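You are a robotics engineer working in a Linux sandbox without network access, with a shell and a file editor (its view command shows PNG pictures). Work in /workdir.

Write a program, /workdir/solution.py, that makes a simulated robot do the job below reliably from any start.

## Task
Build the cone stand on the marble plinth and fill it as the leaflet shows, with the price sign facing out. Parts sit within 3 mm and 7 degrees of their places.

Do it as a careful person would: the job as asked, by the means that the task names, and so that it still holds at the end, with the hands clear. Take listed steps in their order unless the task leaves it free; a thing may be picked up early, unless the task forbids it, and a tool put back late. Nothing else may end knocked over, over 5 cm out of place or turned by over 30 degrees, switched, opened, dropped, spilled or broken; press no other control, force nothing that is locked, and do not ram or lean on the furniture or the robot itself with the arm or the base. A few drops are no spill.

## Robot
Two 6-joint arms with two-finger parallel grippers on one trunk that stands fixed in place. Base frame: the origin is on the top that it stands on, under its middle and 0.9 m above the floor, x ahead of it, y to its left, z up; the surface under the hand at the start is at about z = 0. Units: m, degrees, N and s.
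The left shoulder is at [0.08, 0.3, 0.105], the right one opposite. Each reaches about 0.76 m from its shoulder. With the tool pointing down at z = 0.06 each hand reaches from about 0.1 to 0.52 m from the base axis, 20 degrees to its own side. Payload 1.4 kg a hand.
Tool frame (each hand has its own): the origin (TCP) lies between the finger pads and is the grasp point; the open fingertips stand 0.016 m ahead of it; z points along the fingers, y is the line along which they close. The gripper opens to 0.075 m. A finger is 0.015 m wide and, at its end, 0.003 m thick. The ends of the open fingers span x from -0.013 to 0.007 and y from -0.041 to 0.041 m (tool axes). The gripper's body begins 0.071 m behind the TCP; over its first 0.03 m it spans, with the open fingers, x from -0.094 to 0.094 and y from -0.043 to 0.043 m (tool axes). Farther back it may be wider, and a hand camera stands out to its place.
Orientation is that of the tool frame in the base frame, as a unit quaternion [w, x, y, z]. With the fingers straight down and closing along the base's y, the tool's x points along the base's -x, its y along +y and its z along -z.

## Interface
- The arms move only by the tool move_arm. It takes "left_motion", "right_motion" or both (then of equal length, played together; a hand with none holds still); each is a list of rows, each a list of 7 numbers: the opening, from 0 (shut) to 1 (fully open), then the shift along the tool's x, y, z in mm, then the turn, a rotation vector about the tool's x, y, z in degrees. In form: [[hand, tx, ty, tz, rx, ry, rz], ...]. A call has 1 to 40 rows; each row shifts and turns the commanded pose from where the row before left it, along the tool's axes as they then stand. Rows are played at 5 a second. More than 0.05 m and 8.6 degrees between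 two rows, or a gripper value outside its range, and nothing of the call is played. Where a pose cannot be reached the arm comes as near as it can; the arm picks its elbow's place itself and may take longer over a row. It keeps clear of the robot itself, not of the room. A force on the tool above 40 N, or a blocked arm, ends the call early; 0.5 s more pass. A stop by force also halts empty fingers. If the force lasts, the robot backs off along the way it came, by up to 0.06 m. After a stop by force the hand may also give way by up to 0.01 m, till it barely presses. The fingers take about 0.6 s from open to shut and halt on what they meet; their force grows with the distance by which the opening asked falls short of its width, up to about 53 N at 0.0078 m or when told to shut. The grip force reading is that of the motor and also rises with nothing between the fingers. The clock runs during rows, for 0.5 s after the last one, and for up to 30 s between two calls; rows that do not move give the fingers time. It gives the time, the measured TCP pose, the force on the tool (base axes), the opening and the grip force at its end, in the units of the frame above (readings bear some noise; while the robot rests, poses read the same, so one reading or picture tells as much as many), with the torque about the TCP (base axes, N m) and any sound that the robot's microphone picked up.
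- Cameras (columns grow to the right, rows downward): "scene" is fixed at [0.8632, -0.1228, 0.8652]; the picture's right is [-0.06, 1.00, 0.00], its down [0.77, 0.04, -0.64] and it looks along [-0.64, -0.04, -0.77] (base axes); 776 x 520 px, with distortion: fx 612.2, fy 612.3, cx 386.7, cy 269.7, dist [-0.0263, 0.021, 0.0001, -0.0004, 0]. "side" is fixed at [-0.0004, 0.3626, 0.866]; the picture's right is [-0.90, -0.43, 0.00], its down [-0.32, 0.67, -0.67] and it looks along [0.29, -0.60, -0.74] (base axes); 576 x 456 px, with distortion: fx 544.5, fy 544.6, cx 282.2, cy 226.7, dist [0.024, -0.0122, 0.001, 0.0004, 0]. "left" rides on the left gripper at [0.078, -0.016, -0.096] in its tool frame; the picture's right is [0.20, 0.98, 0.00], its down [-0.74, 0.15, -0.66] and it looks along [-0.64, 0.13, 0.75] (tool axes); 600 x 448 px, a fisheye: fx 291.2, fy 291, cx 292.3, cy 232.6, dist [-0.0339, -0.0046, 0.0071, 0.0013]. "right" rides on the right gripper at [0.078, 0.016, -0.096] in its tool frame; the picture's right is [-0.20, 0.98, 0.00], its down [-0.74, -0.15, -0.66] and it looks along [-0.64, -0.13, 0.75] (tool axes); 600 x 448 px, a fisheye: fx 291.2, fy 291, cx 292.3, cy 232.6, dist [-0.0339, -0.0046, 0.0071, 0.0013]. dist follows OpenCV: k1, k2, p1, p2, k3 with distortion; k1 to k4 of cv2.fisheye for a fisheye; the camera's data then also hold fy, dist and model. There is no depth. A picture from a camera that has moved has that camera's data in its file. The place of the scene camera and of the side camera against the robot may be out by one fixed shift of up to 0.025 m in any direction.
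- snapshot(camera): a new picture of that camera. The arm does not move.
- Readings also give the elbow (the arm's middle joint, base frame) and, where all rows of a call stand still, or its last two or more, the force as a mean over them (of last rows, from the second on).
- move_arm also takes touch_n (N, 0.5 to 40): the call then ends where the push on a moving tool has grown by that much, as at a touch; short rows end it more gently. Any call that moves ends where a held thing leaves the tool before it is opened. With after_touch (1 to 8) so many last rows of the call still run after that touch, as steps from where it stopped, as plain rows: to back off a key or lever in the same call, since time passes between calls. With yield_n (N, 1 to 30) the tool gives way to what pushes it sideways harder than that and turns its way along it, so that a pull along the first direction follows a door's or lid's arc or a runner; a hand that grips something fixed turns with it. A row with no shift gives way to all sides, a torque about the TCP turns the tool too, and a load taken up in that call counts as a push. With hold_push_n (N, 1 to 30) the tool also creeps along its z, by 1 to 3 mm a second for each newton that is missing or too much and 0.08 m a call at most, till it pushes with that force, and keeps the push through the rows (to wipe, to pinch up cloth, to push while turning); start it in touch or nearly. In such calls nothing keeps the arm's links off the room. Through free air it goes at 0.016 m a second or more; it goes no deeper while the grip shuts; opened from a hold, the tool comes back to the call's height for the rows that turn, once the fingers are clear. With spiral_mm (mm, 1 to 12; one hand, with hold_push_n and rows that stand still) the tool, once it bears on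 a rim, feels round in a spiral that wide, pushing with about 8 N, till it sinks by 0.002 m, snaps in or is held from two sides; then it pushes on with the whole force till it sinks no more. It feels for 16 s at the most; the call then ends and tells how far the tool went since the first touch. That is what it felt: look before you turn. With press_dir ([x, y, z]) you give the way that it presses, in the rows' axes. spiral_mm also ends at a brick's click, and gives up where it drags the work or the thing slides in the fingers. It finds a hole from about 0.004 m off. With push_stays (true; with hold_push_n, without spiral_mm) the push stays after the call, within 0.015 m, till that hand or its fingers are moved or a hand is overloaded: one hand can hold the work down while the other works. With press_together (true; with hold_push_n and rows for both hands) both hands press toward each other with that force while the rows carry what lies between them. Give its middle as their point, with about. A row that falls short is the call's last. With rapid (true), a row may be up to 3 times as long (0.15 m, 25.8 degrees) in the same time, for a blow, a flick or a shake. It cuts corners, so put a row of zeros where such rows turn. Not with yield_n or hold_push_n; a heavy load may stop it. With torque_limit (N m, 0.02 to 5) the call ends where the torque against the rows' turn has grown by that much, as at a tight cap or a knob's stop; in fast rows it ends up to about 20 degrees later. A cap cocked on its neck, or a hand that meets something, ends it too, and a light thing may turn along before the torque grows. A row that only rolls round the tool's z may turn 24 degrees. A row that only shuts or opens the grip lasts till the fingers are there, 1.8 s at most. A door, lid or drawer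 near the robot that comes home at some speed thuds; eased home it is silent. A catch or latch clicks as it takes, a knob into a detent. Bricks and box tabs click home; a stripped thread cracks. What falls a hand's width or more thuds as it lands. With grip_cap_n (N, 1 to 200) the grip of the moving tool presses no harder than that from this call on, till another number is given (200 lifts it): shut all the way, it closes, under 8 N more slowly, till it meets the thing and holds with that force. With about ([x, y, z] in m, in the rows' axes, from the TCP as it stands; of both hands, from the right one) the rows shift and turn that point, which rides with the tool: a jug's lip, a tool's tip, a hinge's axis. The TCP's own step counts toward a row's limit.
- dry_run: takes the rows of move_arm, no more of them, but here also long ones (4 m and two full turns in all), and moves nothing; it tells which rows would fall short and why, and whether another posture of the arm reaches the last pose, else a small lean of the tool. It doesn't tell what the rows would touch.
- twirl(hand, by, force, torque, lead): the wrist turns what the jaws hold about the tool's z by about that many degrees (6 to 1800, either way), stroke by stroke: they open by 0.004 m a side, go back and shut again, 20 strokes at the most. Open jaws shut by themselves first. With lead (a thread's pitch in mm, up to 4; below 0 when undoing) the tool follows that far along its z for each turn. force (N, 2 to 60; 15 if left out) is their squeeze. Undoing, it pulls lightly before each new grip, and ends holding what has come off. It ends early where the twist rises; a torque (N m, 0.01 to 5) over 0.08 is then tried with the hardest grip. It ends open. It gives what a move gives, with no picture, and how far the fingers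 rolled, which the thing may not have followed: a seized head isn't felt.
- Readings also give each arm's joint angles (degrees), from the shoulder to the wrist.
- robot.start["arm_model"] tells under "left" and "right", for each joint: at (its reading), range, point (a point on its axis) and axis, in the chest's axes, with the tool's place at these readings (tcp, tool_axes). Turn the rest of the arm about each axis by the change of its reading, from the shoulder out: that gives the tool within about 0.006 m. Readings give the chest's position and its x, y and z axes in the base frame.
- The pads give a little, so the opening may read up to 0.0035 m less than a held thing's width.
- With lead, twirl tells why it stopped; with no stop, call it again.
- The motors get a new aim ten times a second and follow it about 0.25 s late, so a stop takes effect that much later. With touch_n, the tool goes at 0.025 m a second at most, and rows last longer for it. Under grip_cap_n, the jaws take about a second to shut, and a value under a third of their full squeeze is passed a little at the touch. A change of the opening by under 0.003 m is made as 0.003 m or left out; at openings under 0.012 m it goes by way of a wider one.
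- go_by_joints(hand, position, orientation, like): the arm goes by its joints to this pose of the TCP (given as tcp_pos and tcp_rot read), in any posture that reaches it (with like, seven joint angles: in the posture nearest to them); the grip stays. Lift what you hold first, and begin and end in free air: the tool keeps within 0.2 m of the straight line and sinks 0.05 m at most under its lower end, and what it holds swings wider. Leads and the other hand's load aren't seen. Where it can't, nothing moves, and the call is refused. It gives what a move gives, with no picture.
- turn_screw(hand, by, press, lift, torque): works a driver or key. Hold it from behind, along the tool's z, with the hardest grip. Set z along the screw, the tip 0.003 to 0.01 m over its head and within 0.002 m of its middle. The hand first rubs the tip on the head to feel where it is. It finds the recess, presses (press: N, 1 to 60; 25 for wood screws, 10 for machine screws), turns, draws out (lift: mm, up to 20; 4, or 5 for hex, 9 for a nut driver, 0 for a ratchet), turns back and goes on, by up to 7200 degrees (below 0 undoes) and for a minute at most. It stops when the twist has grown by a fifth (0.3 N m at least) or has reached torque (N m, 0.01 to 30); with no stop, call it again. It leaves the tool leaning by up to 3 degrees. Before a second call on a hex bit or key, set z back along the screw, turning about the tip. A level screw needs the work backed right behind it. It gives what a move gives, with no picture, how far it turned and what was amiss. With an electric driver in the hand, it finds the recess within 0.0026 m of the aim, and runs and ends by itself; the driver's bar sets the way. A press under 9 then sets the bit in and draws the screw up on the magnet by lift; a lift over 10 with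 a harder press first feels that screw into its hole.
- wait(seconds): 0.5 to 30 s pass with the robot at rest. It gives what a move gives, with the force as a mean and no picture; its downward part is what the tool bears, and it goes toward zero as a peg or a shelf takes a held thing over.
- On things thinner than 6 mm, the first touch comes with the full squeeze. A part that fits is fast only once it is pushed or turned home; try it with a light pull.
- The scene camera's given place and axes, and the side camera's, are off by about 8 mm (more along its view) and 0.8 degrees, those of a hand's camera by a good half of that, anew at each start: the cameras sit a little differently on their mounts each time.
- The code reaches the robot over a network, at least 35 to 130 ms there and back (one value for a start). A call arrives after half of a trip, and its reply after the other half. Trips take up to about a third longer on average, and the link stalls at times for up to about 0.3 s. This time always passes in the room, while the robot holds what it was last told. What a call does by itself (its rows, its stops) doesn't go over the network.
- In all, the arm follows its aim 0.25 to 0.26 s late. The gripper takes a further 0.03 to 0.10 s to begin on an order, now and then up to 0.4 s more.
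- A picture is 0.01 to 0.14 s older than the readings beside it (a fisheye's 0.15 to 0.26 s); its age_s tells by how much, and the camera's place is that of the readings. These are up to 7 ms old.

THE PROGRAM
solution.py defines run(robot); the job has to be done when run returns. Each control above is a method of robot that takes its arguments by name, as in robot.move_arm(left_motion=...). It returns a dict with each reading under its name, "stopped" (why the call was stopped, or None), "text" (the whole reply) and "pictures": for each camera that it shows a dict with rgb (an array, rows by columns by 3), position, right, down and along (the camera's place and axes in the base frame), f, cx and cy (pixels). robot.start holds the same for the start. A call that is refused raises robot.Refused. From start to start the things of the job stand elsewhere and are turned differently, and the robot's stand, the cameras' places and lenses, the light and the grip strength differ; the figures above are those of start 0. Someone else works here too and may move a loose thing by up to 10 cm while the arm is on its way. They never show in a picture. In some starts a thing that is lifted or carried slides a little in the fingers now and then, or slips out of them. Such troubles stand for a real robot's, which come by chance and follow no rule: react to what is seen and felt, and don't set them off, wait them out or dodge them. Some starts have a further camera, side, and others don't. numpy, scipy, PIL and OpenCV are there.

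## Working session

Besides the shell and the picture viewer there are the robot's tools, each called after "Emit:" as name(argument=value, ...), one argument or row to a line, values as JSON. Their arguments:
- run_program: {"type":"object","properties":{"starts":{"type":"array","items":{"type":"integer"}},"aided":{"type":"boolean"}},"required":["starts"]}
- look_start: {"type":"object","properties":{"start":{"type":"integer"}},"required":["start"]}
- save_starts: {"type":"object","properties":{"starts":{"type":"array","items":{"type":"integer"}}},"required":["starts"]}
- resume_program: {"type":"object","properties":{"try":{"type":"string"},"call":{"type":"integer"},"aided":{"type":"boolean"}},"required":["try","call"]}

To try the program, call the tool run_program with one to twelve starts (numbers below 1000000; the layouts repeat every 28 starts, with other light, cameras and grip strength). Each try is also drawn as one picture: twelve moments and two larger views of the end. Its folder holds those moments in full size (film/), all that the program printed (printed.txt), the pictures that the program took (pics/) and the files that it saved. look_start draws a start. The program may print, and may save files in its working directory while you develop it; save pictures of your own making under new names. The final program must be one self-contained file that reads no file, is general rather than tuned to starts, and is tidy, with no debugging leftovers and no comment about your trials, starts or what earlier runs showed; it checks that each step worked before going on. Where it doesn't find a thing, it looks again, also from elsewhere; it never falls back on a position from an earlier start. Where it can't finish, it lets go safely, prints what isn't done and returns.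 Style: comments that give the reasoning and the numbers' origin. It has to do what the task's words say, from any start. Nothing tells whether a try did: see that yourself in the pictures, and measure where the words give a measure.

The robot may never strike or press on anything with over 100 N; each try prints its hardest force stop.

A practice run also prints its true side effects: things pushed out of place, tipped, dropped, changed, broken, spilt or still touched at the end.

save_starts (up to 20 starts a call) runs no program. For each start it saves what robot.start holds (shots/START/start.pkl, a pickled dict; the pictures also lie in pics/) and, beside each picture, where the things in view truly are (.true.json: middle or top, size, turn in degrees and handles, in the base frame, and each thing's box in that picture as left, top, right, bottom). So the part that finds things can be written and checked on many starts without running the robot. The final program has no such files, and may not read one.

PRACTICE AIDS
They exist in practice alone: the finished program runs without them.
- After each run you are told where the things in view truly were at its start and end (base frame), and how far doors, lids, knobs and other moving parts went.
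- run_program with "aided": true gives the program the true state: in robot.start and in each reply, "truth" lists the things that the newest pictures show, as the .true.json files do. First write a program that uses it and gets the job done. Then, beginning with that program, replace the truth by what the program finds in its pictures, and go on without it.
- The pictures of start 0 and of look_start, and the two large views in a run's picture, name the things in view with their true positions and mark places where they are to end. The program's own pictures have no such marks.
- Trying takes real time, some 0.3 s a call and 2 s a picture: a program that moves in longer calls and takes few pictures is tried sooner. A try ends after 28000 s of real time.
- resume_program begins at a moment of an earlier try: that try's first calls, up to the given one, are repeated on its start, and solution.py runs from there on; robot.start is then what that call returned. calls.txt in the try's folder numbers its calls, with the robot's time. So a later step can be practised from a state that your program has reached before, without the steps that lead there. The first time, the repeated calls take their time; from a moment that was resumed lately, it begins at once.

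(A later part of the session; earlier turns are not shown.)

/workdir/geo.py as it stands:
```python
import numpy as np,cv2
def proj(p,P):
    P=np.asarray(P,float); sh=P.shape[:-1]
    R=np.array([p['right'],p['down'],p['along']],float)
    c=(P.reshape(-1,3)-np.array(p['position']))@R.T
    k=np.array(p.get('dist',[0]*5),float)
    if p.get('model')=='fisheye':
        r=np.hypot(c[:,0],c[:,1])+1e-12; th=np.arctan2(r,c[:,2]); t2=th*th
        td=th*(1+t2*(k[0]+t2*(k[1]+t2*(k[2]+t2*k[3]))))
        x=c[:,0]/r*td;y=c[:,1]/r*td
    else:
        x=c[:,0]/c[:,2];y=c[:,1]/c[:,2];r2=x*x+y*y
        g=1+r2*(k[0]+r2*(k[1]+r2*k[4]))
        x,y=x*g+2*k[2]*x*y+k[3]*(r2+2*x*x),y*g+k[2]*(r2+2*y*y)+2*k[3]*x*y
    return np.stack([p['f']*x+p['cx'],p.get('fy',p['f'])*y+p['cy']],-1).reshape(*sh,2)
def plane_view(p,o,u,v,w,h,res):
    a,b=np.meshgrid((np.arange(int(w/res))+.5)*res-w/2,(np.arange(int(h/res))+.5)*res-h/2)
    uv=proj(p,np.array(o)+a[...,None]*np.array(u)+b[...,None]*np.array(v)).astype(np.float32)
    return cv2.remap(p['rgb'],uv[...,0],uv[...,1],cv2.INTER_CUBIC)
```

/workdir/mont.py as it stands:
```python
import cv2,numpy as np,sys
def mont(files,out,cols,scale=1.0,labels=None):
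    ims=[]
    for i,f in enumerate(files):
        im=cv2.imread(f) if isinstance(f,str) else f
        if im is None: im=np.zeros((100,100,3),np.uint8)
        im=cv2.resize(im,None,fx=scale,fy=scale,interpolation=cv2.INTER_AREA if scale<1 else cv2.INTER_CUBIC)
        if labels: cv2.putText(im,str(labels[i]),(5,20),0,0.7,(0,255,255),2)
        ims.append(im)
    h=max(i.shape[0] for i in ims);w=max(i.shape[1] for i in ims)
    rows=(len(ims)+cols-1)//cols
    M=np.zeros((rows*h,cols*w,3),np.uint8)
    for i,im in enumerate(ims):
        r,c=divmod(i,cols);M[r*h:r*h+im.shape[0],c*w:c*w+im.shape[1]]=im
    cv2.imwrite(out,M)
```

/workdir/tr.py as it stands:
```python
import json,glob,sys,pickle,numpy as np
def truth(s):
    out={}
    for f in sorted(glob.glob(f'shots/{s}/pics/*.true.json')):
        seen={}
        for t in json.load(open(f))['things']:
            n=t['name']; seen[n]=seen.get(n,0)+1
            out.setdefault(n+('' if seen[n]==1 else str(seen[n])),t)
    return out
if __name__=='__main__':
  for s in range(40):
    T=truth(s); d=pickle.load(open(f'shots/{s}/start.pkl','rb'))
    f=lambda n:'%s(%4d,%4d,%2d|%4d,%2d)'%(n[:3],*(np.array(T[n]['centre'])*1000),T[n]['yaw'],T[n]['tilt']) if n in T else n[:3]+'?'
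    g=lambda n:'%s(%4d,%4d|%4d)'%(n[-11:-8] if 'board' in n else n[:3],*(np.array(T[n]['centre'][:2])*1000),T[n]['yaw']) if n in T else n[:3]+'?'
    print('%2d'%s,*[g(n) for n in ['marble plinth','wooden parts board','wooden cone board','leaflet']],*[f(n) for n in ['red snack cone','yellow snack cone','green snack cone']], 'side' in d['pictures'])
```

View /workdir/v/m0.png

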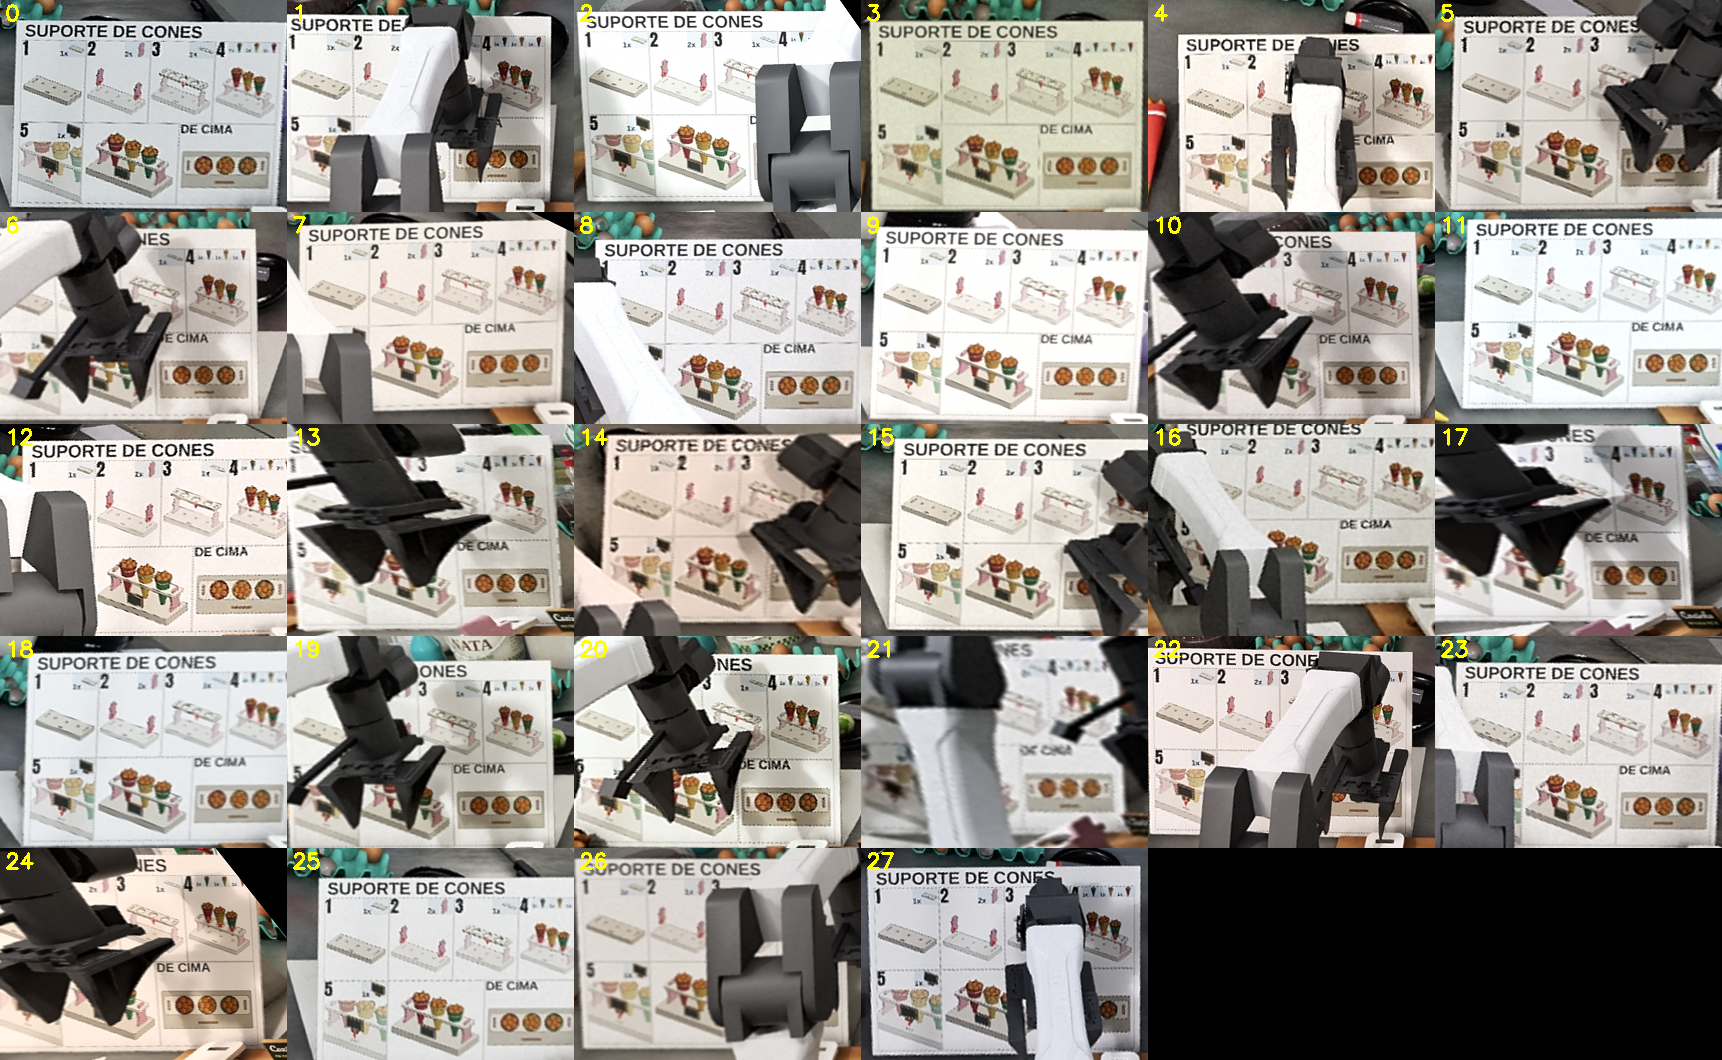

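```bash
cd /workdir; cat > kin0.py <<'E'
import pickle,numpy as np
from scipy.spatial.transform import Rotation as Ro
np.set_printoptions(precision=4,suppress=True,linewidth=160)
# bring the arm model to zero angles
for s in (0,1,3,26):
  d=pickle.load(open(f'shots/{s}/start.pkl','rb'))
  for h in ('left','right'):
    m=d['arm_model'][h]
    P=np.array(m['point']);A=np.array(m['axis']);tcp=np.array(m['tcp']);ax=np.array(m['tool_axes'])
    tgt=np.array([0,0,0,90,90,90,0.])
    dq=np.radians(tgt-np.array(m['at']))
    for i in range(7):
        if i==2: continue
        R=Ro.from_rotvec(A[i]/np.linalg.norm(A[i])*dq[i]).as_matrix()
        P[i+1:]=(P[i+1:]-P[i])@R.T+P[i];A[i+1:]=A[i+1:]@R.T;tcp=R@(tcp-P[i])+P[i];ax=ax@R.T
    print(s,h,P[[0,1,3,4,5,6]].ravel(),'\n   ',A[[0,1,3,4,5,6]].ravel(),tcp,ax.ravel())
E
python3 kin0.py
```

```text
0 left [ 0.06    0.3    -0.0409  0.08    0.3     0.      0.08    0.3     0.2641  0.325   0.3     0.3241  0.3645  0.3     0.25    0.325   0.3     0.2148] 
    [ 0.      0.     -1.      0.      1.      0.      0.      1.      0.      0.      1.     -0.      1.     -0.     -0.      0.0001 -0.0001  1.    ] [0.281  0.3    0.0838] [-1.     -0.      0.0001  0.      1.      0.0001 -0.0001  0.0001 -1.    ]
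0 right [ 0.06   -0.3    -0.0409  0.08   -0.3     0.      0.08   -0.3     0.264   0.325  -0.3     0.3241  0.3645 -0.3     0.2501  0.325  -0.3     0.2148] 
    [ 0.      0.      1.     -0.      1.0001  0.     -0.      1.0001 -0.     -0.      1.0001 -0.     -1.     -0.     -0.0002  0.0001  0.     -1.    ] [ 0.281  -0.3     0.0838] [-1.     -0.     -0.0001 -0.0001  1.      0.      0.0001  0.     -1.    ]
1 left [ 0.06    0.3    -0.0409  0.08    0.2999 -0.      0.0799  0.3     0.264   0.325   0.2999  0.324   0.3644  0.3     0.25    0.325   0.3     0.2147] 
    [ 0.      0.     -1.     -0.      1.      0.     -0.      1.     -0.     -0.      1.     -0.      1.      0.      0.0001 -0.0001  0.      1.    ] [0.281  0.3    0.0837] [-1.     -0.     -0.0001 -0.0001  1.      0.      0.0001 -0.     -1.    ]
1 right [ 0.06   -0.3    -0.0409  0.08   -0.2999 -0.      0.0799 -0.3     0.2641  0.325  -0.3     0.324   0.3645 -0.3     0.25    0.325  -0.3     0.2148] 
    [ 0.      0.      1.      0.      1.      0.      0.      1.      0.      0.      1.      0.     -1.      0.     -0.0001  0.0001 -0.     -1.    ] [ 0.281  -0.3     0.0838] [-1.0001  0.     -0.0001  0.      1.      0.      0.0001 -0.     -1.    ]
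3 left [ 0.06    0.3    -0.0409  0.08    0.2999 -0.      0.08    0.3     0.264   0.325   0.3     0.324   0.3645  0.3     0.25    0.325   0.3     0.2147] 
    [ 0.      0.     -1.     -0.      1.      0.     -0.      1.     -0.     -0.      1.     -0.      1.      0.     -0.0001  0.0002 -0.      1.    ] [0.2809 0.3    0.0837] [-1.     -0.0001  0.0002 -0.      1.      0.     -0.0002  0.     -1.    ]
3 right [ 0.06   -0.3    -0.0409  0.08   -0.3     0.      0.08   -0.2999  0.264   0.325  -0.3     0.324   0.3645 -0.3     0.25    0.325  -0.3001  0.2147] 
    [ 0.      0.      1.      0.      1.      0.      0.      1.      0.      0.      1.     -0.     -1.      0.      0.0002 -0.0001 -0.     -1.    ] [ 0.281  -0.3     0.0837] [-1.     -0.0001  0.0001 -0.0001  1.     -0.     -0.0001 -0.     -1.    ]
26 left [ 0.06    0.3    -0.0409  0.08    0.3     0.      0.08    0.3     0.264   0.325   0.3     0.3241  0.3645  0.3     0.25    0.325   0.3     0.2147] 
    [ 0.      0.     -1.      0.      1.      0.      0.      1.      0.      0.      1.      0.      1.     -0.      0.      0.      0.0001  1.    ] [0.281  0.2999 0.0837] [-1.      0.0001  0.      0.0001  1.     -0.0001 -0.     -0.0001 -1.    ]
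26 right [ 0.06   -0.3    -0.0409  0.08   -0.2999  0.      0.08   -0.3     0.2641  0.325  -0.3     0.3241  0.3645 -0.3     0.25    0.325  -0.3     0.2147] 
    [ 0.      0.      1.      0.0001  1.      0.      0.0001  1.      0.      0.0001  1.      0.     -1.      0.0001  0.0001 -0.0001  0.0001 -1.    ] [ 0.281  -0.3     0.0837] [-1.     -0.      0.0001 -0.      1.     -0.     -0.0001  0.0001 -1.    ]
```

```bash
cd /workdir; python3 - <<'E'
import pickle,numpy as np,cv2
from tr import truth
from geo import *
from mont import mont
ims=[];lab=[]
for s in range(28):
    T=truth(s)
    d=pickle.load(open(f'shots/{s}/start.pkl','rb'))
    p=max([d['pictures'][c] for c in ('scene','side')],key=lambda p:p['position'][0]>0.6 and abs(p['position'][1])<.6)
    im=plane_view(p,[0.38,-0.0,0.02],[0,-1,0],[-1,0,0],1.3,0.7,0.0028)
    ims.append(im[...,::-1].copy());lab.append(s)
mont(ims,'v/m0.png',4,1,lab)
E
```

```text
(no output)
```

View /workdir/v/m0.png

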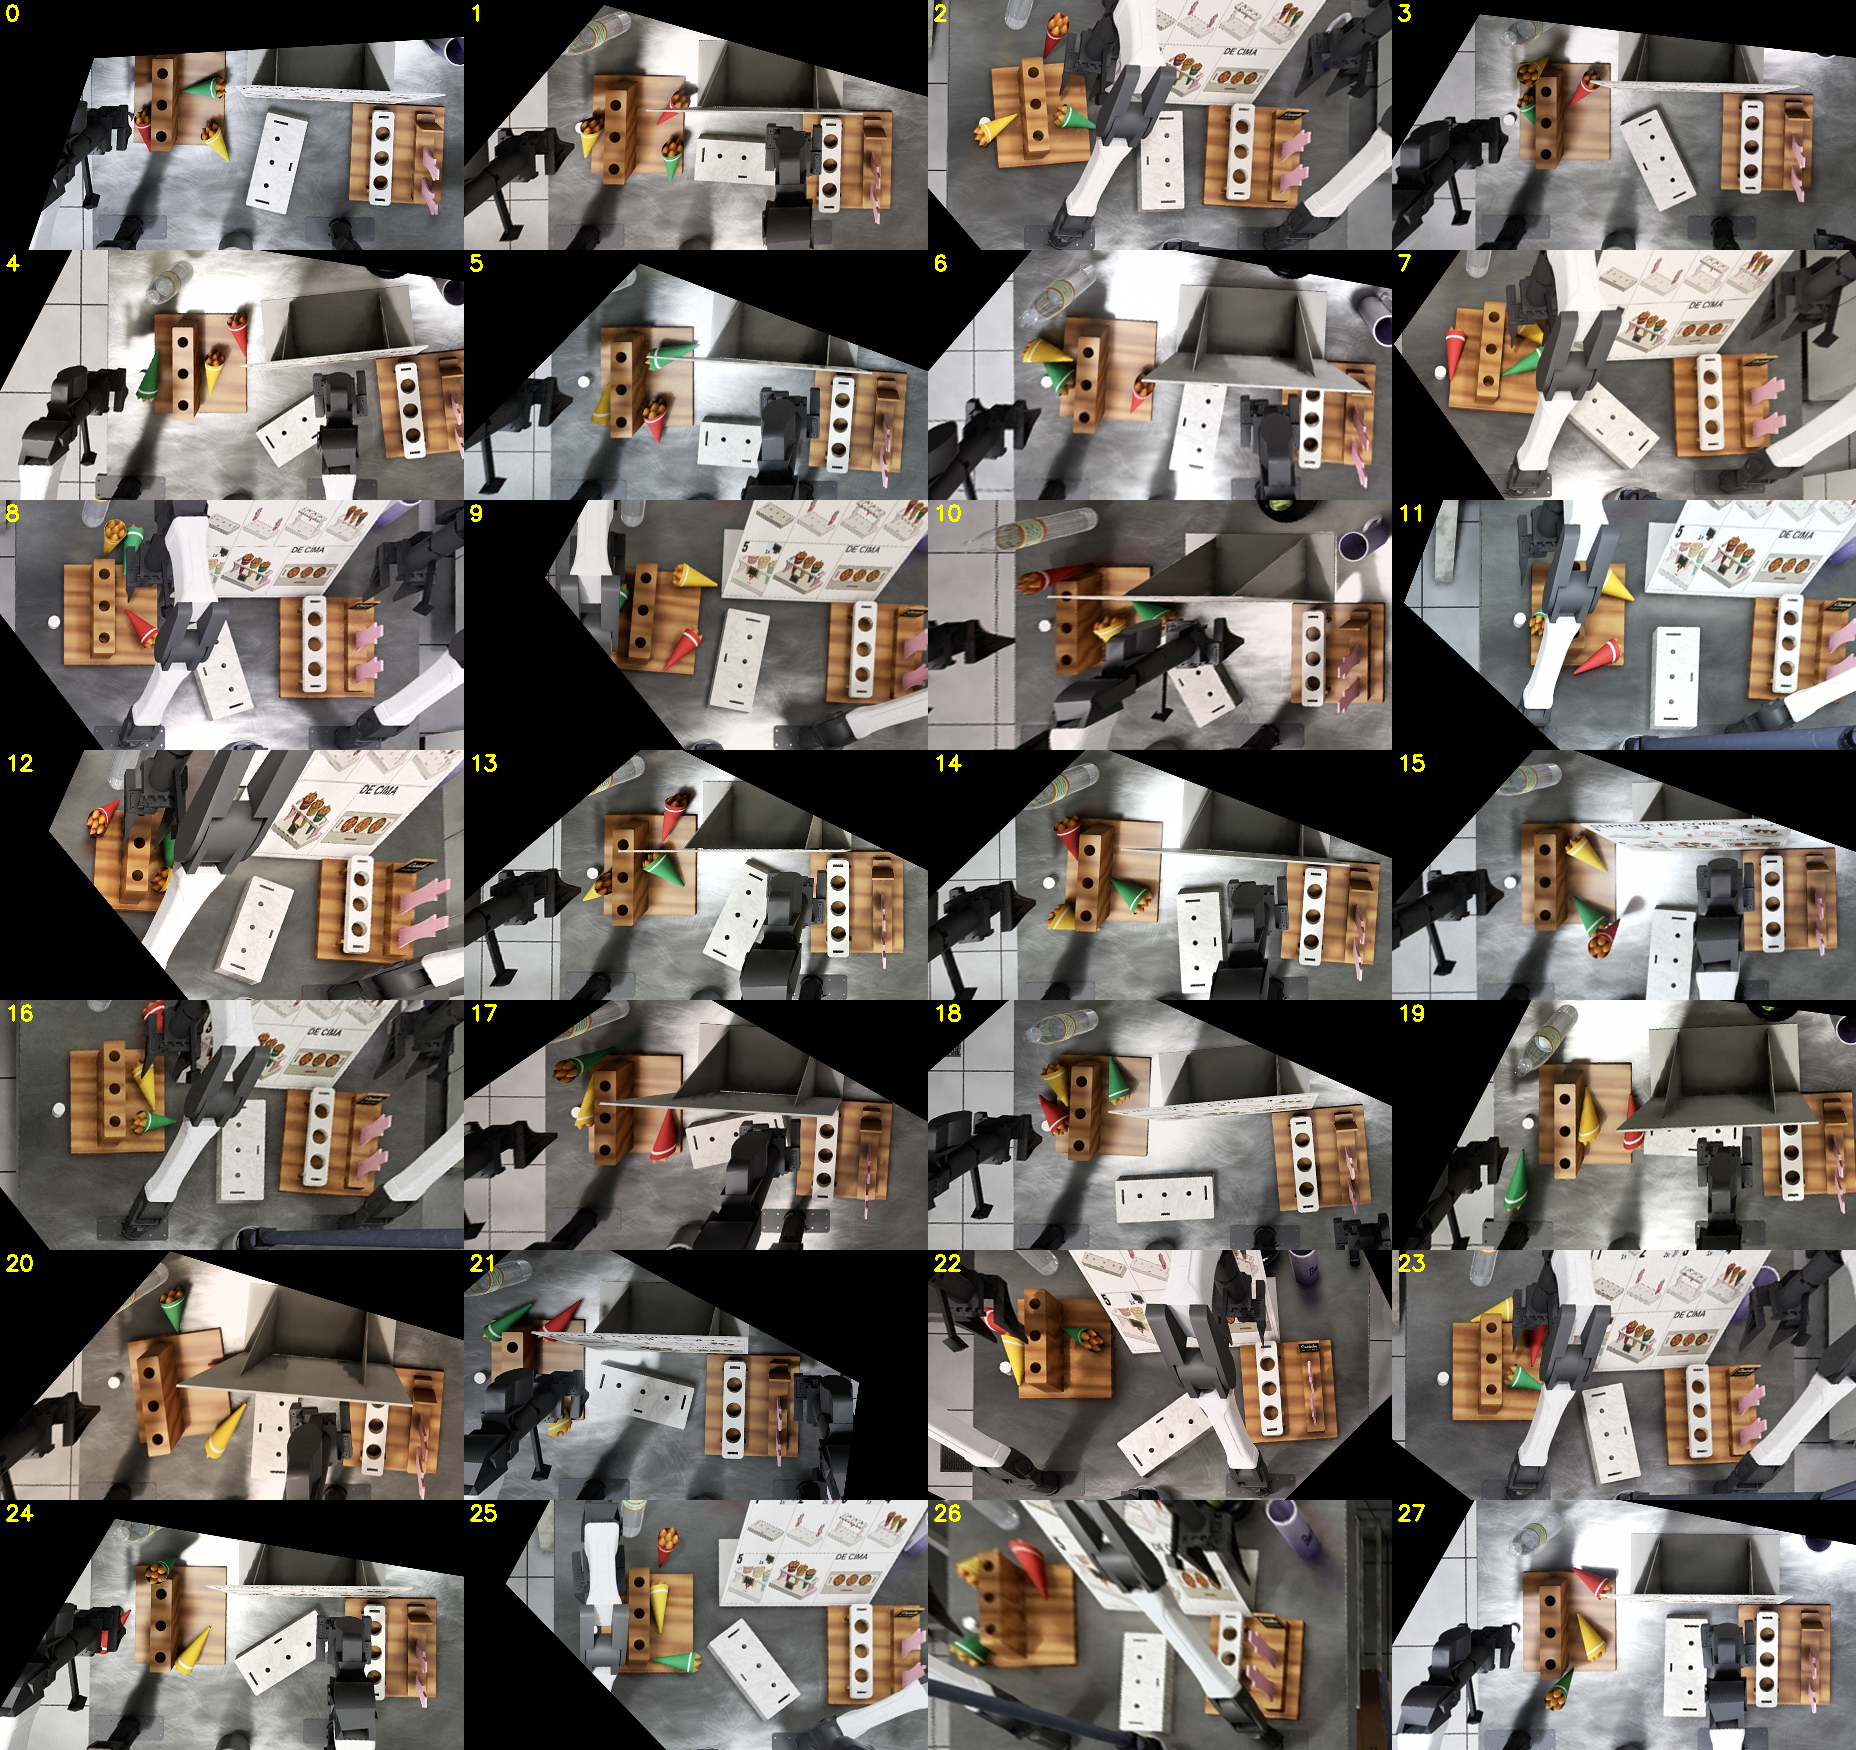

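```bash
mkdir -p /workdir/dev && cd /workdir/dev && cat > x_lib.py <<'E'
import time, pickle
import numpy as np, cv2
from scipy.spatial.transform import Rotation as Ro
np.set_printoptions(precision=4,suppress=True,linewidth=170)
SIDE={'left':1.0,'right':-1.0}
def rot(v): return Ro.from_rotvec(v).as_matrix()
def rvec(R): return Ro.from_matrix(R).as_rotvec()
def pose(R,p):
    T=np.eye(4);T[:3,:3]=R;T[:3,3]=p;return T
inv=np.linalg.inv
def Rx(a): return rot([np.radians(a),0,0])
def Ry(a): return rot([0,np.radians(a),0])
def Rz(a): return rot([0,0,np.radians(a)])
DOWN=np.diag([-1.,1,-1])
LO=np.array([-148,-88,2,-88,2,-118.]);HI=np.array([173,118,175,88,178,118.])
def fk(hand,q):
    s=SIDE[hand]
    R=Rz(-s*q[0]);p=np.array([.06,.3*s,.105])+R@[.02,0,0]
    R=R@Ry(q[1]);p=p+R@[0,0,.264]
    R=R@Ry(q[2]-90);p=p+R@[.245,0,.06]
    R=R@Ry(q[3]-90);p=p+R@[0,0,-.074]
    R=R@Rx(s*(q[4]-90))@Rz(s*q[5]);p=p+R@[-.044,0,-.1663]
    return pose(R@DOWN,p)
def ik(hand,T):
    s=SIDE[hand];x,z=T[:3,0],T[:3,2]
    w=T[:3,3]-.044*x-.1663*z-[.06,.3*s,.105]
    a=np.arctan2(w[1],w[0]);R=rot([0,0,a]);w=R.T@w;zl=R.T@z
    yaw=np.arcsin(np.clip(zl[1],-1,1));pit=np.arctan2(-zl[0],-zl[2])
    r=w[0]-.02+.074*np.sin(pit);h=w[2]+.074*np.cos(pit)
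    L1=.264;L2=np.hypot(.245,.06);c=(r*r+h*h-L1*L1-L2*L2)/(2*L1*L2)
    if abs(c)>1: return None
    e=np.arccos(c);q2=np.arctan2(r,h)-np.arctan2(L2*np.sin(e),L1+L2*c);q3=e+np.arctan2(.06,.245)
    q4=np.pi+pit-q2-q3
    M=(R@rot([0,pit,0])@rot([yaw,0,0])).T@T[:3,:3]@DOWN
    return np.degrees([-s*a,q2,q3,q4,np.pi/2+s*yaw,s*np.arctan2(M[1,0],M[0,0])])
def margin(q): return -99 if q is None else np.minimum(q-LO,HI-q).min()
def read(r,h):
    w,x,y,z=r[h+'_tcp_rot'];return pose(Ro.from_quat([x,y,z,w]).as_matrix(),r[h+'_tcp_pos'])
def joints(r,h): return np.delete(np.array(r[h+'_joint angles']),2)
def campose(p): return pose(np.array([p['right'],p['down'],p['along']]).T,p['position'])
def row(A,B,g):
    D=inv(A)@B
    return [float(g),*map(float,D[:3,3]*1000),*map(float,np.degrees(rvec(D[:3,:3])))]
def jpath(hand,A,B):
    qa,qb=ik(hand,A),ik(hand,B)
    for n in range(1,200):
        Ts=[A]+[fk(hand,qa+(qb-qa)*i/n) for i in range(1,n)]+[B]
        rs=np.array([row(a,b,0) for a,b in zip(Ts,Ts[1:])])
        if np.linalg.norm(rs[:,1:4],axis=1).max()<35 and np.linalg.norm(rs[:,4:],axis=1).max()<7.5: return Ts
def lpath(A,B,step=.02,ang=5):
    v=rvec(A[:3,:3].T@B[:3,:3]);n=max(1,int(np.ceil(max(np.linalg.norm(B[:3,3]-A[:3,3])/step,np.degrees(np.linalg.norm(v))/ang))))
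    return [pose(A[:3,:3]@rot(v*i/n),A[:3,3]+(B[:3,3]-A[:3,3])*i/n) for i in range(n+1)]
def mount(hand):
    s=SIDE[hand]
    a=np.array([-.64,.13*s,.755]);a/=np.linalg.norm(a);r=np.array([.2*s,.98,0]);r-=a*(a@r);r/=np.linalg.norm(r)
    return pose(np.array([r,np.cross(a,r),a]).T,[.078,-.016*s,-.096])
HULL=np.array([[0,.04,.016],[0,-.04,.016],[.094,.02,-.09],[.094,-.02,-.09],[-.094,.05,-.07],[-.094,-.05,-.07],[-.044,0,-.17]])
def view(hand,target,az,el,dist,zmin=.11,up=10):
    """tool pose whose camera is at (az, el, dist) from target"""
    d=np.array([np.cos(np.radians(el))*np.cos(np.radians(az)),np.cos(np.radians(el))*np.sin(np.radians(az)),np.sin(np.radians(el))])
    best=None
    for u in (up,up+10,up+20):
      for roll in range(0,360,10):
        a=-d;r=np.cross([0,0,1.],a);r/=np.linalg.norm(r)
        R=np.array([r,np.cross(a,r),a]).T@Rz(roll)@Rx(-u)
        T=pose(R,np.array(target)+d*dist)@inv(mount(hand));m=margin(ik(hand,T))
        P=HULL@T[:3,:3].T+T[:3,3]
        if m>4 and P[:,2].min()>zmin and (best is None or min(m,30)-u*.5>best[0]): best=(min(m,30)-u*.5,T)
    return None if best is None else best[1]
class Dev:
    def __init__(s,robot):
        s.robot=robot;s.r=robot.start;s.cmd={h:read(s.r,h) for h in SIDE};s.g={h:1. for h in SIDE};s.log=[];s.truth=robot.start.get('truth')
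    def play(s,h,Ts,hold=1,**kw):
        rows=[row(a,b,s.g[h]) for a,b in zip(Ts,Ts[1:])]+[[s.g[h],0,0,0,0,0,0]]*hold
        for i in range(0,len(rows),40):
            s.r=s.robot.move_arm(**{h+'_motion':rows[i:i+40]},**kw)
            if s.r['stopped']: print('STOP',s.r['stopped'])
        s.cmd[h]=Ts[-1];s.report(h);return s.r
    def report(s,h,tag=''):
        M=read(s.r,h);C=s.cmd[h]
        print(tag,h,'t %.1f'%s.r['clock'],'p',M[:3,3],'err',np.round((M[:3,3]-C[:3,3])*1000,1),np.round(np.degrees(rvec(M[:3,:3]@C[:3,:3].T)),1),'F',s.r[h+'_force'],s.r[h+'_ft_torque'],'gap',s.r[h+'_finger_gap'],s.r[h+'_grip_force'])
    def go(s,h,T,**kw): return s.play(h,jpath(h,s.cmd[h],T),**kw)
    def line(s,h,T,step=.02,**kw): return s.play(h,lpath(s.cmd[h],T,step),**kw)
    def snap(s,cam,tag=''):
        r=s.robot.snapshot(camera=cam)
        s.log.append(dict(tag=tag,cam=cam,pic=r['pictures'][cam],r={k:v for k,v in s.r.items() if k not in('pictures','arm_model')},snap={k:v for k,v in r.items() if k!='pictures'},cmd=dict(s.cmd)))
        if 'truth' in r: s.truth=r['truth']
        return r['pictures'][cam]
    def save(s): pickle.dump(s.log,open('log.pkl','wb'))
def thing(tr,name,i=0): return [t for t in tr if t['name']==name][i]
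E
cat > x1.py <<'E'
def run(robot):
    D=Dev(robot);tr=robot.start['truth'];print(tr)
    t=time.time();r=robot.move_arm(right_motion=[[1,0,0,0,0,0,0]]);print(time.time()-t,list(r),list(r['pictures']),r['text'])
    for i in range(3): D.play('right',[D.cmd['right']])
    t=time.time();r=robot.snapshot(camera='right');print(time.time()-t,list(r),r['text'])
    P=np.array(thing(tr,'marble plinth')['centre'])+[0,0,.011]
    U=np.array(thing(tr,'pink upright',0)['centre']);S=np.array(thing(tr,'white holed shelf')['centre']);G=np.array(thing(tr,'price sign')['centre'])
    try:
        up=D.cmd['right'].copy();up[2,3]=.16;D.line('right',up)
        for tag,tg,az,el,d in [('U',U,90,35,.17),('U',U,70,45,.15),('U',U,120,40,.16),('U',U,180,60,.14),('G',G,150,45,.19),('G',G,180,55,.17),('S',S,170,80,.2),('S',S,170,60,.22),('S',S+[-.08,0,0],170,75,.15),('S',S+[.08,0,0],170,70,.15),
                ('P',P,220,80,.22),('P',P,220,60,.22),('P',P+[-.09,.02,0],240,80,.15),('P',P+[.06,0,0],220,70,.15),('P',P,260,45,.25)]:
            T=view('right',tg,az,el,d,zmin=.115 if tag in 'UG' else .07)
            if T is None: print('no view',tag,az,el,d);continue
            M=T.copy();M[2,3]+=.04
            if margin(ik('right',M))>0: D.go('right',M)
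            D.go('right',T);D.snap('right',tag)
            if margin(ik('right',M))>0: D.go('right',M)
        D.go('right',pose(DOWN,[.25,-.15,.12]));D.snap('right','P')
        up=D.cmd['left'].copy();up[2,3]=.16;D.line('left',up)
        Y=np.array(thing(tr,'yellow snack cone')['centre']);Gr=np.array(thing(tr,'green snack cone')['centre'])
        for tag,tg,az,el,d in [('Y',Y,130,80,.18),('Y',Y,130,55,.18),('Gr',Gr,160,70,.18),('Gr',Gr,170,50,.2),('R',[.42,.18,.06],170,70,.25)]:
            T=view('left',tg,az,el,d,zmin=.09)
            if T is None: print('no view',tag,az,el,d);continue
            D.go('left',T);D.snap('left',tag)
        for az,el in [(90,20),(110,10),(70,30)]:
            T=view('left',[.28,-.15,.19],az,el,.25,zmin=.09)
            if T is None: print('no view',az,el);continue
            D.go('left',T);D.snap('left','grip')
        D.go('right',pose(Rz(90)@DOWN,[.25,-.15,.12]));D.snap('left','grip');D.snap('right','P')
        D.g['right']=0;D.play('right',[D.cmd['right']],hold=3);D.snap('left','grip');D.snap('right','shut');D.snap('scene','grip')
    finally: D.save()
E
cat x_lib.py x1.py > ../solution.py; cd ..; python3 - <<'E'
from solution import *
for s in (0,3,26):
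    d=pickle.load(open(f'shots/{s}/start.pkl','rb'))
    for h in SIDE:
        print(joints(d,h),ik(h,read(d,h)),np.abs(fk(h,joints(d,h))-read(d,h)).max(),np.abs(fk(h,ik(h,read(d,h)))-read(d,h)).max())
        print((inv(read(d,h))@campose(d['pictures'][h]))[:3].ravel())
for i in range(5):
    q=np.random.uniform(LO,HI)*[.3,.3,1,1,1,1]+[0,30,0,0,0,0];print(q,ik('left',fk('left',q))-q,ik('right',fk('right',q))-q)
E
```

```text
[ 0.4 25.2 78.3 77.1 89.8  0.4] [ 0.4237 25.0958 78.4223 77.0531 89.7666  0.4225] 0.0005826152935201148 4.440892098500626e-16
[ 0.202  -0.7403 -0.6413  0.0793  0.9794  0.153   0.1318 -0.0159  0.0005 -0.6547  0.7559 -0.0963]
[-62.   21.3  80.1  78.   90.6 -61.9] [-61.9824  21.4682  79.9228  78.0631  90.6808 -61.871 ] 0.0016835439121350333 4.440892098500626e-16
[-0.2031 -0.7382 -0.6434  0.0781  0.9791 -0.1525 -0.1342  0.0168  0.001  -0.6572  0.7537 -0.0966]
[ 0.4 25.4 73.4 82.  89.7  0.4] [ 0.3592 25.4069 73.398  81.995  89.6512  0.3567] 0.0008617997691072006 3.191891195797325e-16
[ 0.2029 -0.7386 -0.6428  0.08    0.9792  0.1521  0.1344 -0.0165 -0.0014 -0.6568  0.7541 -0.096 ]
[-58.6   1.1 103.8  75.6  90.6 -58.3] [-58.6784   1.0839 103.6981  75.6754  90.5259 -58.218 ] 0.002810748459250406 3.3306690738754696e-16
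[-0.2023 -0.7393 -0.6422  0.0778  0.9792 -0.1521 -0.1336  0.0166  0.0011 -0.6559  0.7548 -0.0965]
[-31.8   7.1  99.1  73.8  90.5 -31.7] [-31.7601   7.1589  99.0362  73.8564  90.5706 -31.6452] 0.0014093453405858679 4.0766001685454967e-16
[ 0.2012 -0.7371 -0.6452  0.0778  0.9795  0.1521  0.1318 -0.0152  0.0009 -0.6585  0.7526 -0.0962]
[ 0.4 25.9 73.6 81.9 89.8  0.4] [ 0.4071 25.9638 73.5866 81.9375 89.7603  0.404 ] 0.0015396997197373308 6.661338147750939e-16
[-0.2045 -0.7371 -0.6441  0.0764  0.9789 -0.154  -0.1345  0.0154 -0.     -0.6579  0.753  -0.0945]
[ 31.2446  56.5877 113.4798  20.3876 111.7036 -63.2403] [ 0.  0.  0.  0.  0. -0.] [ 0.  0.  0.  0.  0. -0.]
[ 13.9557  26.9363  22.1008  87.581   79.202  113.43  ] [ 0. -0.  0. -0.  0.  0.] [ 0. -0.  0. -0.  0.  0.]
[-39.5752  44.4851  57.4247 -15.6202 106.5846  40.7116] [ 0. -0.  0. -0.  0. -0.] [ 0. -0.  0. -0.  0. -0.]
[-37.1662  21.3093 112.8863  -8.5397  99.5414 -62.8293] [ 0. -0.  0.  0.  0.  0.] [ 0. -0.  0.  0.  0.  0.]
[ 10.1118   5.1475 108.8258 -77.1435  56.9426 -19.3277] [-0. -0. -0.  0. -0.  0.] [-0. -0. -0.  0. -0.  0.]
```

Emit:
run_program(
  starts=[0],
  aided=true,
)

```text
start 0: the program ran to its end; ended at 83 s after 60 calls; force stops 0; side effects: none; picture: runs/004_start0/film.png
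truly, at the start (base frame, m): marble plinth middle [0.265, -0.119, 0.011], turned -13.0 degrees; pink upright middle [0.203, -0.527, 0.054], turned -2.0 degrees; pink upright middle [0.293, -0.531, 0.054], turned -2.0 degrees; white holed shelf middle [0.288, -0.41, 0.028], turned -3.0 degrees; price sign middle [0.383, -0.535, 0.036], turned -93.0 degrees; red snack cone middle [0.357, 0.244, 0.027], turned -139.0 degrees; yellow snack cone middle [0.322, 0.045, 0.027], turned 119.0 degrees; green snack cone middle [0.478, 0.083, 0.027], turned -173.0 degrees; water bottle cap middle [0.382, 0.312, 0.007], turned -90.0 degrees; wooden cone board middle [0.447, 0.159, 0.03], turned -92.0 degrees; wooden parts board middle [0.286, -0.46, 0.012], turned -92.0 degrees; water bottle middle [0.678, 0.204, 0.106], turned -98.0 degrees; purple mug middle [0.622, -0.598, 0.046], turned -33.0 degrees
truly, at the end (base frame, m): marble plinth middle [0.265, -0.119, 0.011], turned -13.0 degrees; pink upright middle [0.203, -0.527, 0.054], turned -2.0 degrees; pink upright middle [0.293, -0.531, 0.054], turned -2.0 degrees; white holed shelf middle [0.288, -0.41, 0.028], turned -3.0 degrees; price sign middle [0.383, -0.535, 0.036], turned -93.0 degrees; red snack cone middle [0.357, 0.244, 0.027], turned -139.0 degrees; yellow snack cone middle [0.322, 0.045, 0.027], turned 119.0 degrees; green snack cone middle [0.478, 0.083, 0.027], turned -173.0 degrees; wooden parts board middle [0.286, -0.46, 0.012], turned -92.0 degrees; leaflet middle [0.532, -0.246, 0.133], turned -92.0 degrees; purple mug middle [0.622, -0.598, 0.046], turned -33.0 degrees; wooden cone board middle [0.447, 0.159, 0.03], turned -92.0 degrees; small black dish middle [0.755, -0.375, 0.015], turned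 -90.0 degrees; water bottle cap middle [0.382, 0.312, 0.007], turned -90.0 degrees
.5 -76.3] F [-0.4, -0.8, 0.4] [0.04, 0.01, 0.01] gap 0.075 0.3
 right t 39.4 p [ 0.3651 -0.3882  0.1657] err [ 109.7 -239.6   10.1] [  8.1 -29.2 -76.7] F [1.3, -0.4, -0.3] [-0.05, -0.03, 0.0] gap 0.075 0.0
 right t 41.2 p [ 0.3525 -0.3804  0.1514] err [ 112.4 -215.6    5.7] [  8.3 -29.6 -76.7] F [-0.7, 0.6, 0.8] [0.04, 0.03, -0.06] gap 0.075 0.0
 right t 42.4 p [ 0.3695 -0.3882  0.1167] err [ 129.4 -223.4   11. ] [  8.4 -29.8 -76.4] F [1.3, -1.7, 0.2] [-0.04, -0.05, 0.05] gap 0.075 0.0
 right t 43.7 p [ 0.352  -0.3786  0.1475] err [ 111.9 -213.8    1.8] [  8.4 -29.2 -76.8] F [1.0, 0.0, -0.5] [-0.04, -0.05, 0.0] gap 0.075 0.1
no view P 240 80 0.15
no view P 220 70 0.15
 right t 49.5 p [ 0.3183 -0.3808  0.151 ] err [  81.7 -184.7   -9.4] [  8.7 -29.3 -76.6] F [0.9, -0.9, 0.4] [0.03, 0.01, 0.03] gap 0.075 0.1
 right t 50.7 p [ 0.3339 -0.3877  0.1176] err [  97.3 -191.6   -2.8] [  8.3 -29.7 -76.5] F [-1.2, -0.8, -0.2] [0.02, 0.01, 0.03] gap 0.075 0.0
 right t 52.0 p [ 0.3174 -0.3826  0.1466] err [  80.8 -186.5  -13.8] [  7.9 -29.3 -76.6] F [-1.8, -0.2, -3.0] [0.01, -0.08, 0.02] gap 0.075 0.0
 right t 56.6 p [ 0.3769 -0.3895  0.1355] err [ 126.9 -239.5   15.5] [  7.9 -29.9 -76.1] F [-1.3, 0.4, -0.9] [-0.06, 0.02, 0.02] gap 0.075 0.1
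 left t 57.9 p [0.4125 0.2958 0.1479] err [ 14.7  -0.7 -12.1] [-0.1 -3.7 -0.1] F [-2.8, 0.0, -2.1] [-0.03, -0.27, 0.02] gap 0.075 0.0
no view Y 130 80 0.18
 left t 60.5 p [0.3276 0.0373 0.1118] err [-0.1 -1.2 -7.6] [0.2 0.3 0.3] F [1.5, -1.5, 0.8] [0.01, -0.03, 0.06] gap 0.075 0.1
no view Gr 160 70 0.18
 left t 63.0 p [0.4559 0.0991 0.1063] err [-1.1 -1.7 -7.7] [-0.1 -0.4 -0.4] F [1.6, -0.8, 0.3] [-0.01, 0.0, -0.05] gap 0.075 0.0
 left t 66.5 p [0.3735 0.2066 0.1673] err [-0.7  0.3 -9.5] [ 0.4  0.3 -0.5] F [1.7, 0.2, 0.2] [0.06, -0.01, 0.01] gap 0.075 0.1
 left t 72.9 p [ 0.2721 -0.0355  0.2395] err [ -1.5   1.6 -10.8] [-0.2  0.1  0.2] F [-0.7, 3.5, -2.7] [0.05, 0.02, 0.04] gap 0.075 0.0
 left t 74.7 p [ 0.2378 -0.0355  0.22  ] err [ -0.8   0.3 -10.8] [ 0.3  0.1 -0.1] F [1.1, -0.4, 1.2] [0.01, 0.04, -0.01] gap 0.075 0.0
 left t 77.6 p [ 0.3013 -0.0488  0.2571] err [-2.3  0.8 -9. ] [-0.1 -0.2  0.2] F [-0.7, 1.3, -1.7] [-0.01, -0.05, 0.01] gap 0.075 0.0
 right t 81.1 p [ 0.3768 -0.3901  0.1344] err [ 126.8 -240.1   14.4] [  8.3 -29.4 -77.2] F [0.1, -0.4, 0.1] [0.06, -0.02, 0.03] gap 0.075 0.1
 right t 82.9 p [ 0.3776 -0.3902  0.1352] err [ 127.6 -240.2   15.2] [  8.3 -29.5 -76.7] F [-1.1, -0.1, -1.6] [0.03, -0.03, -0.03] gap 0.0 37.6
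```

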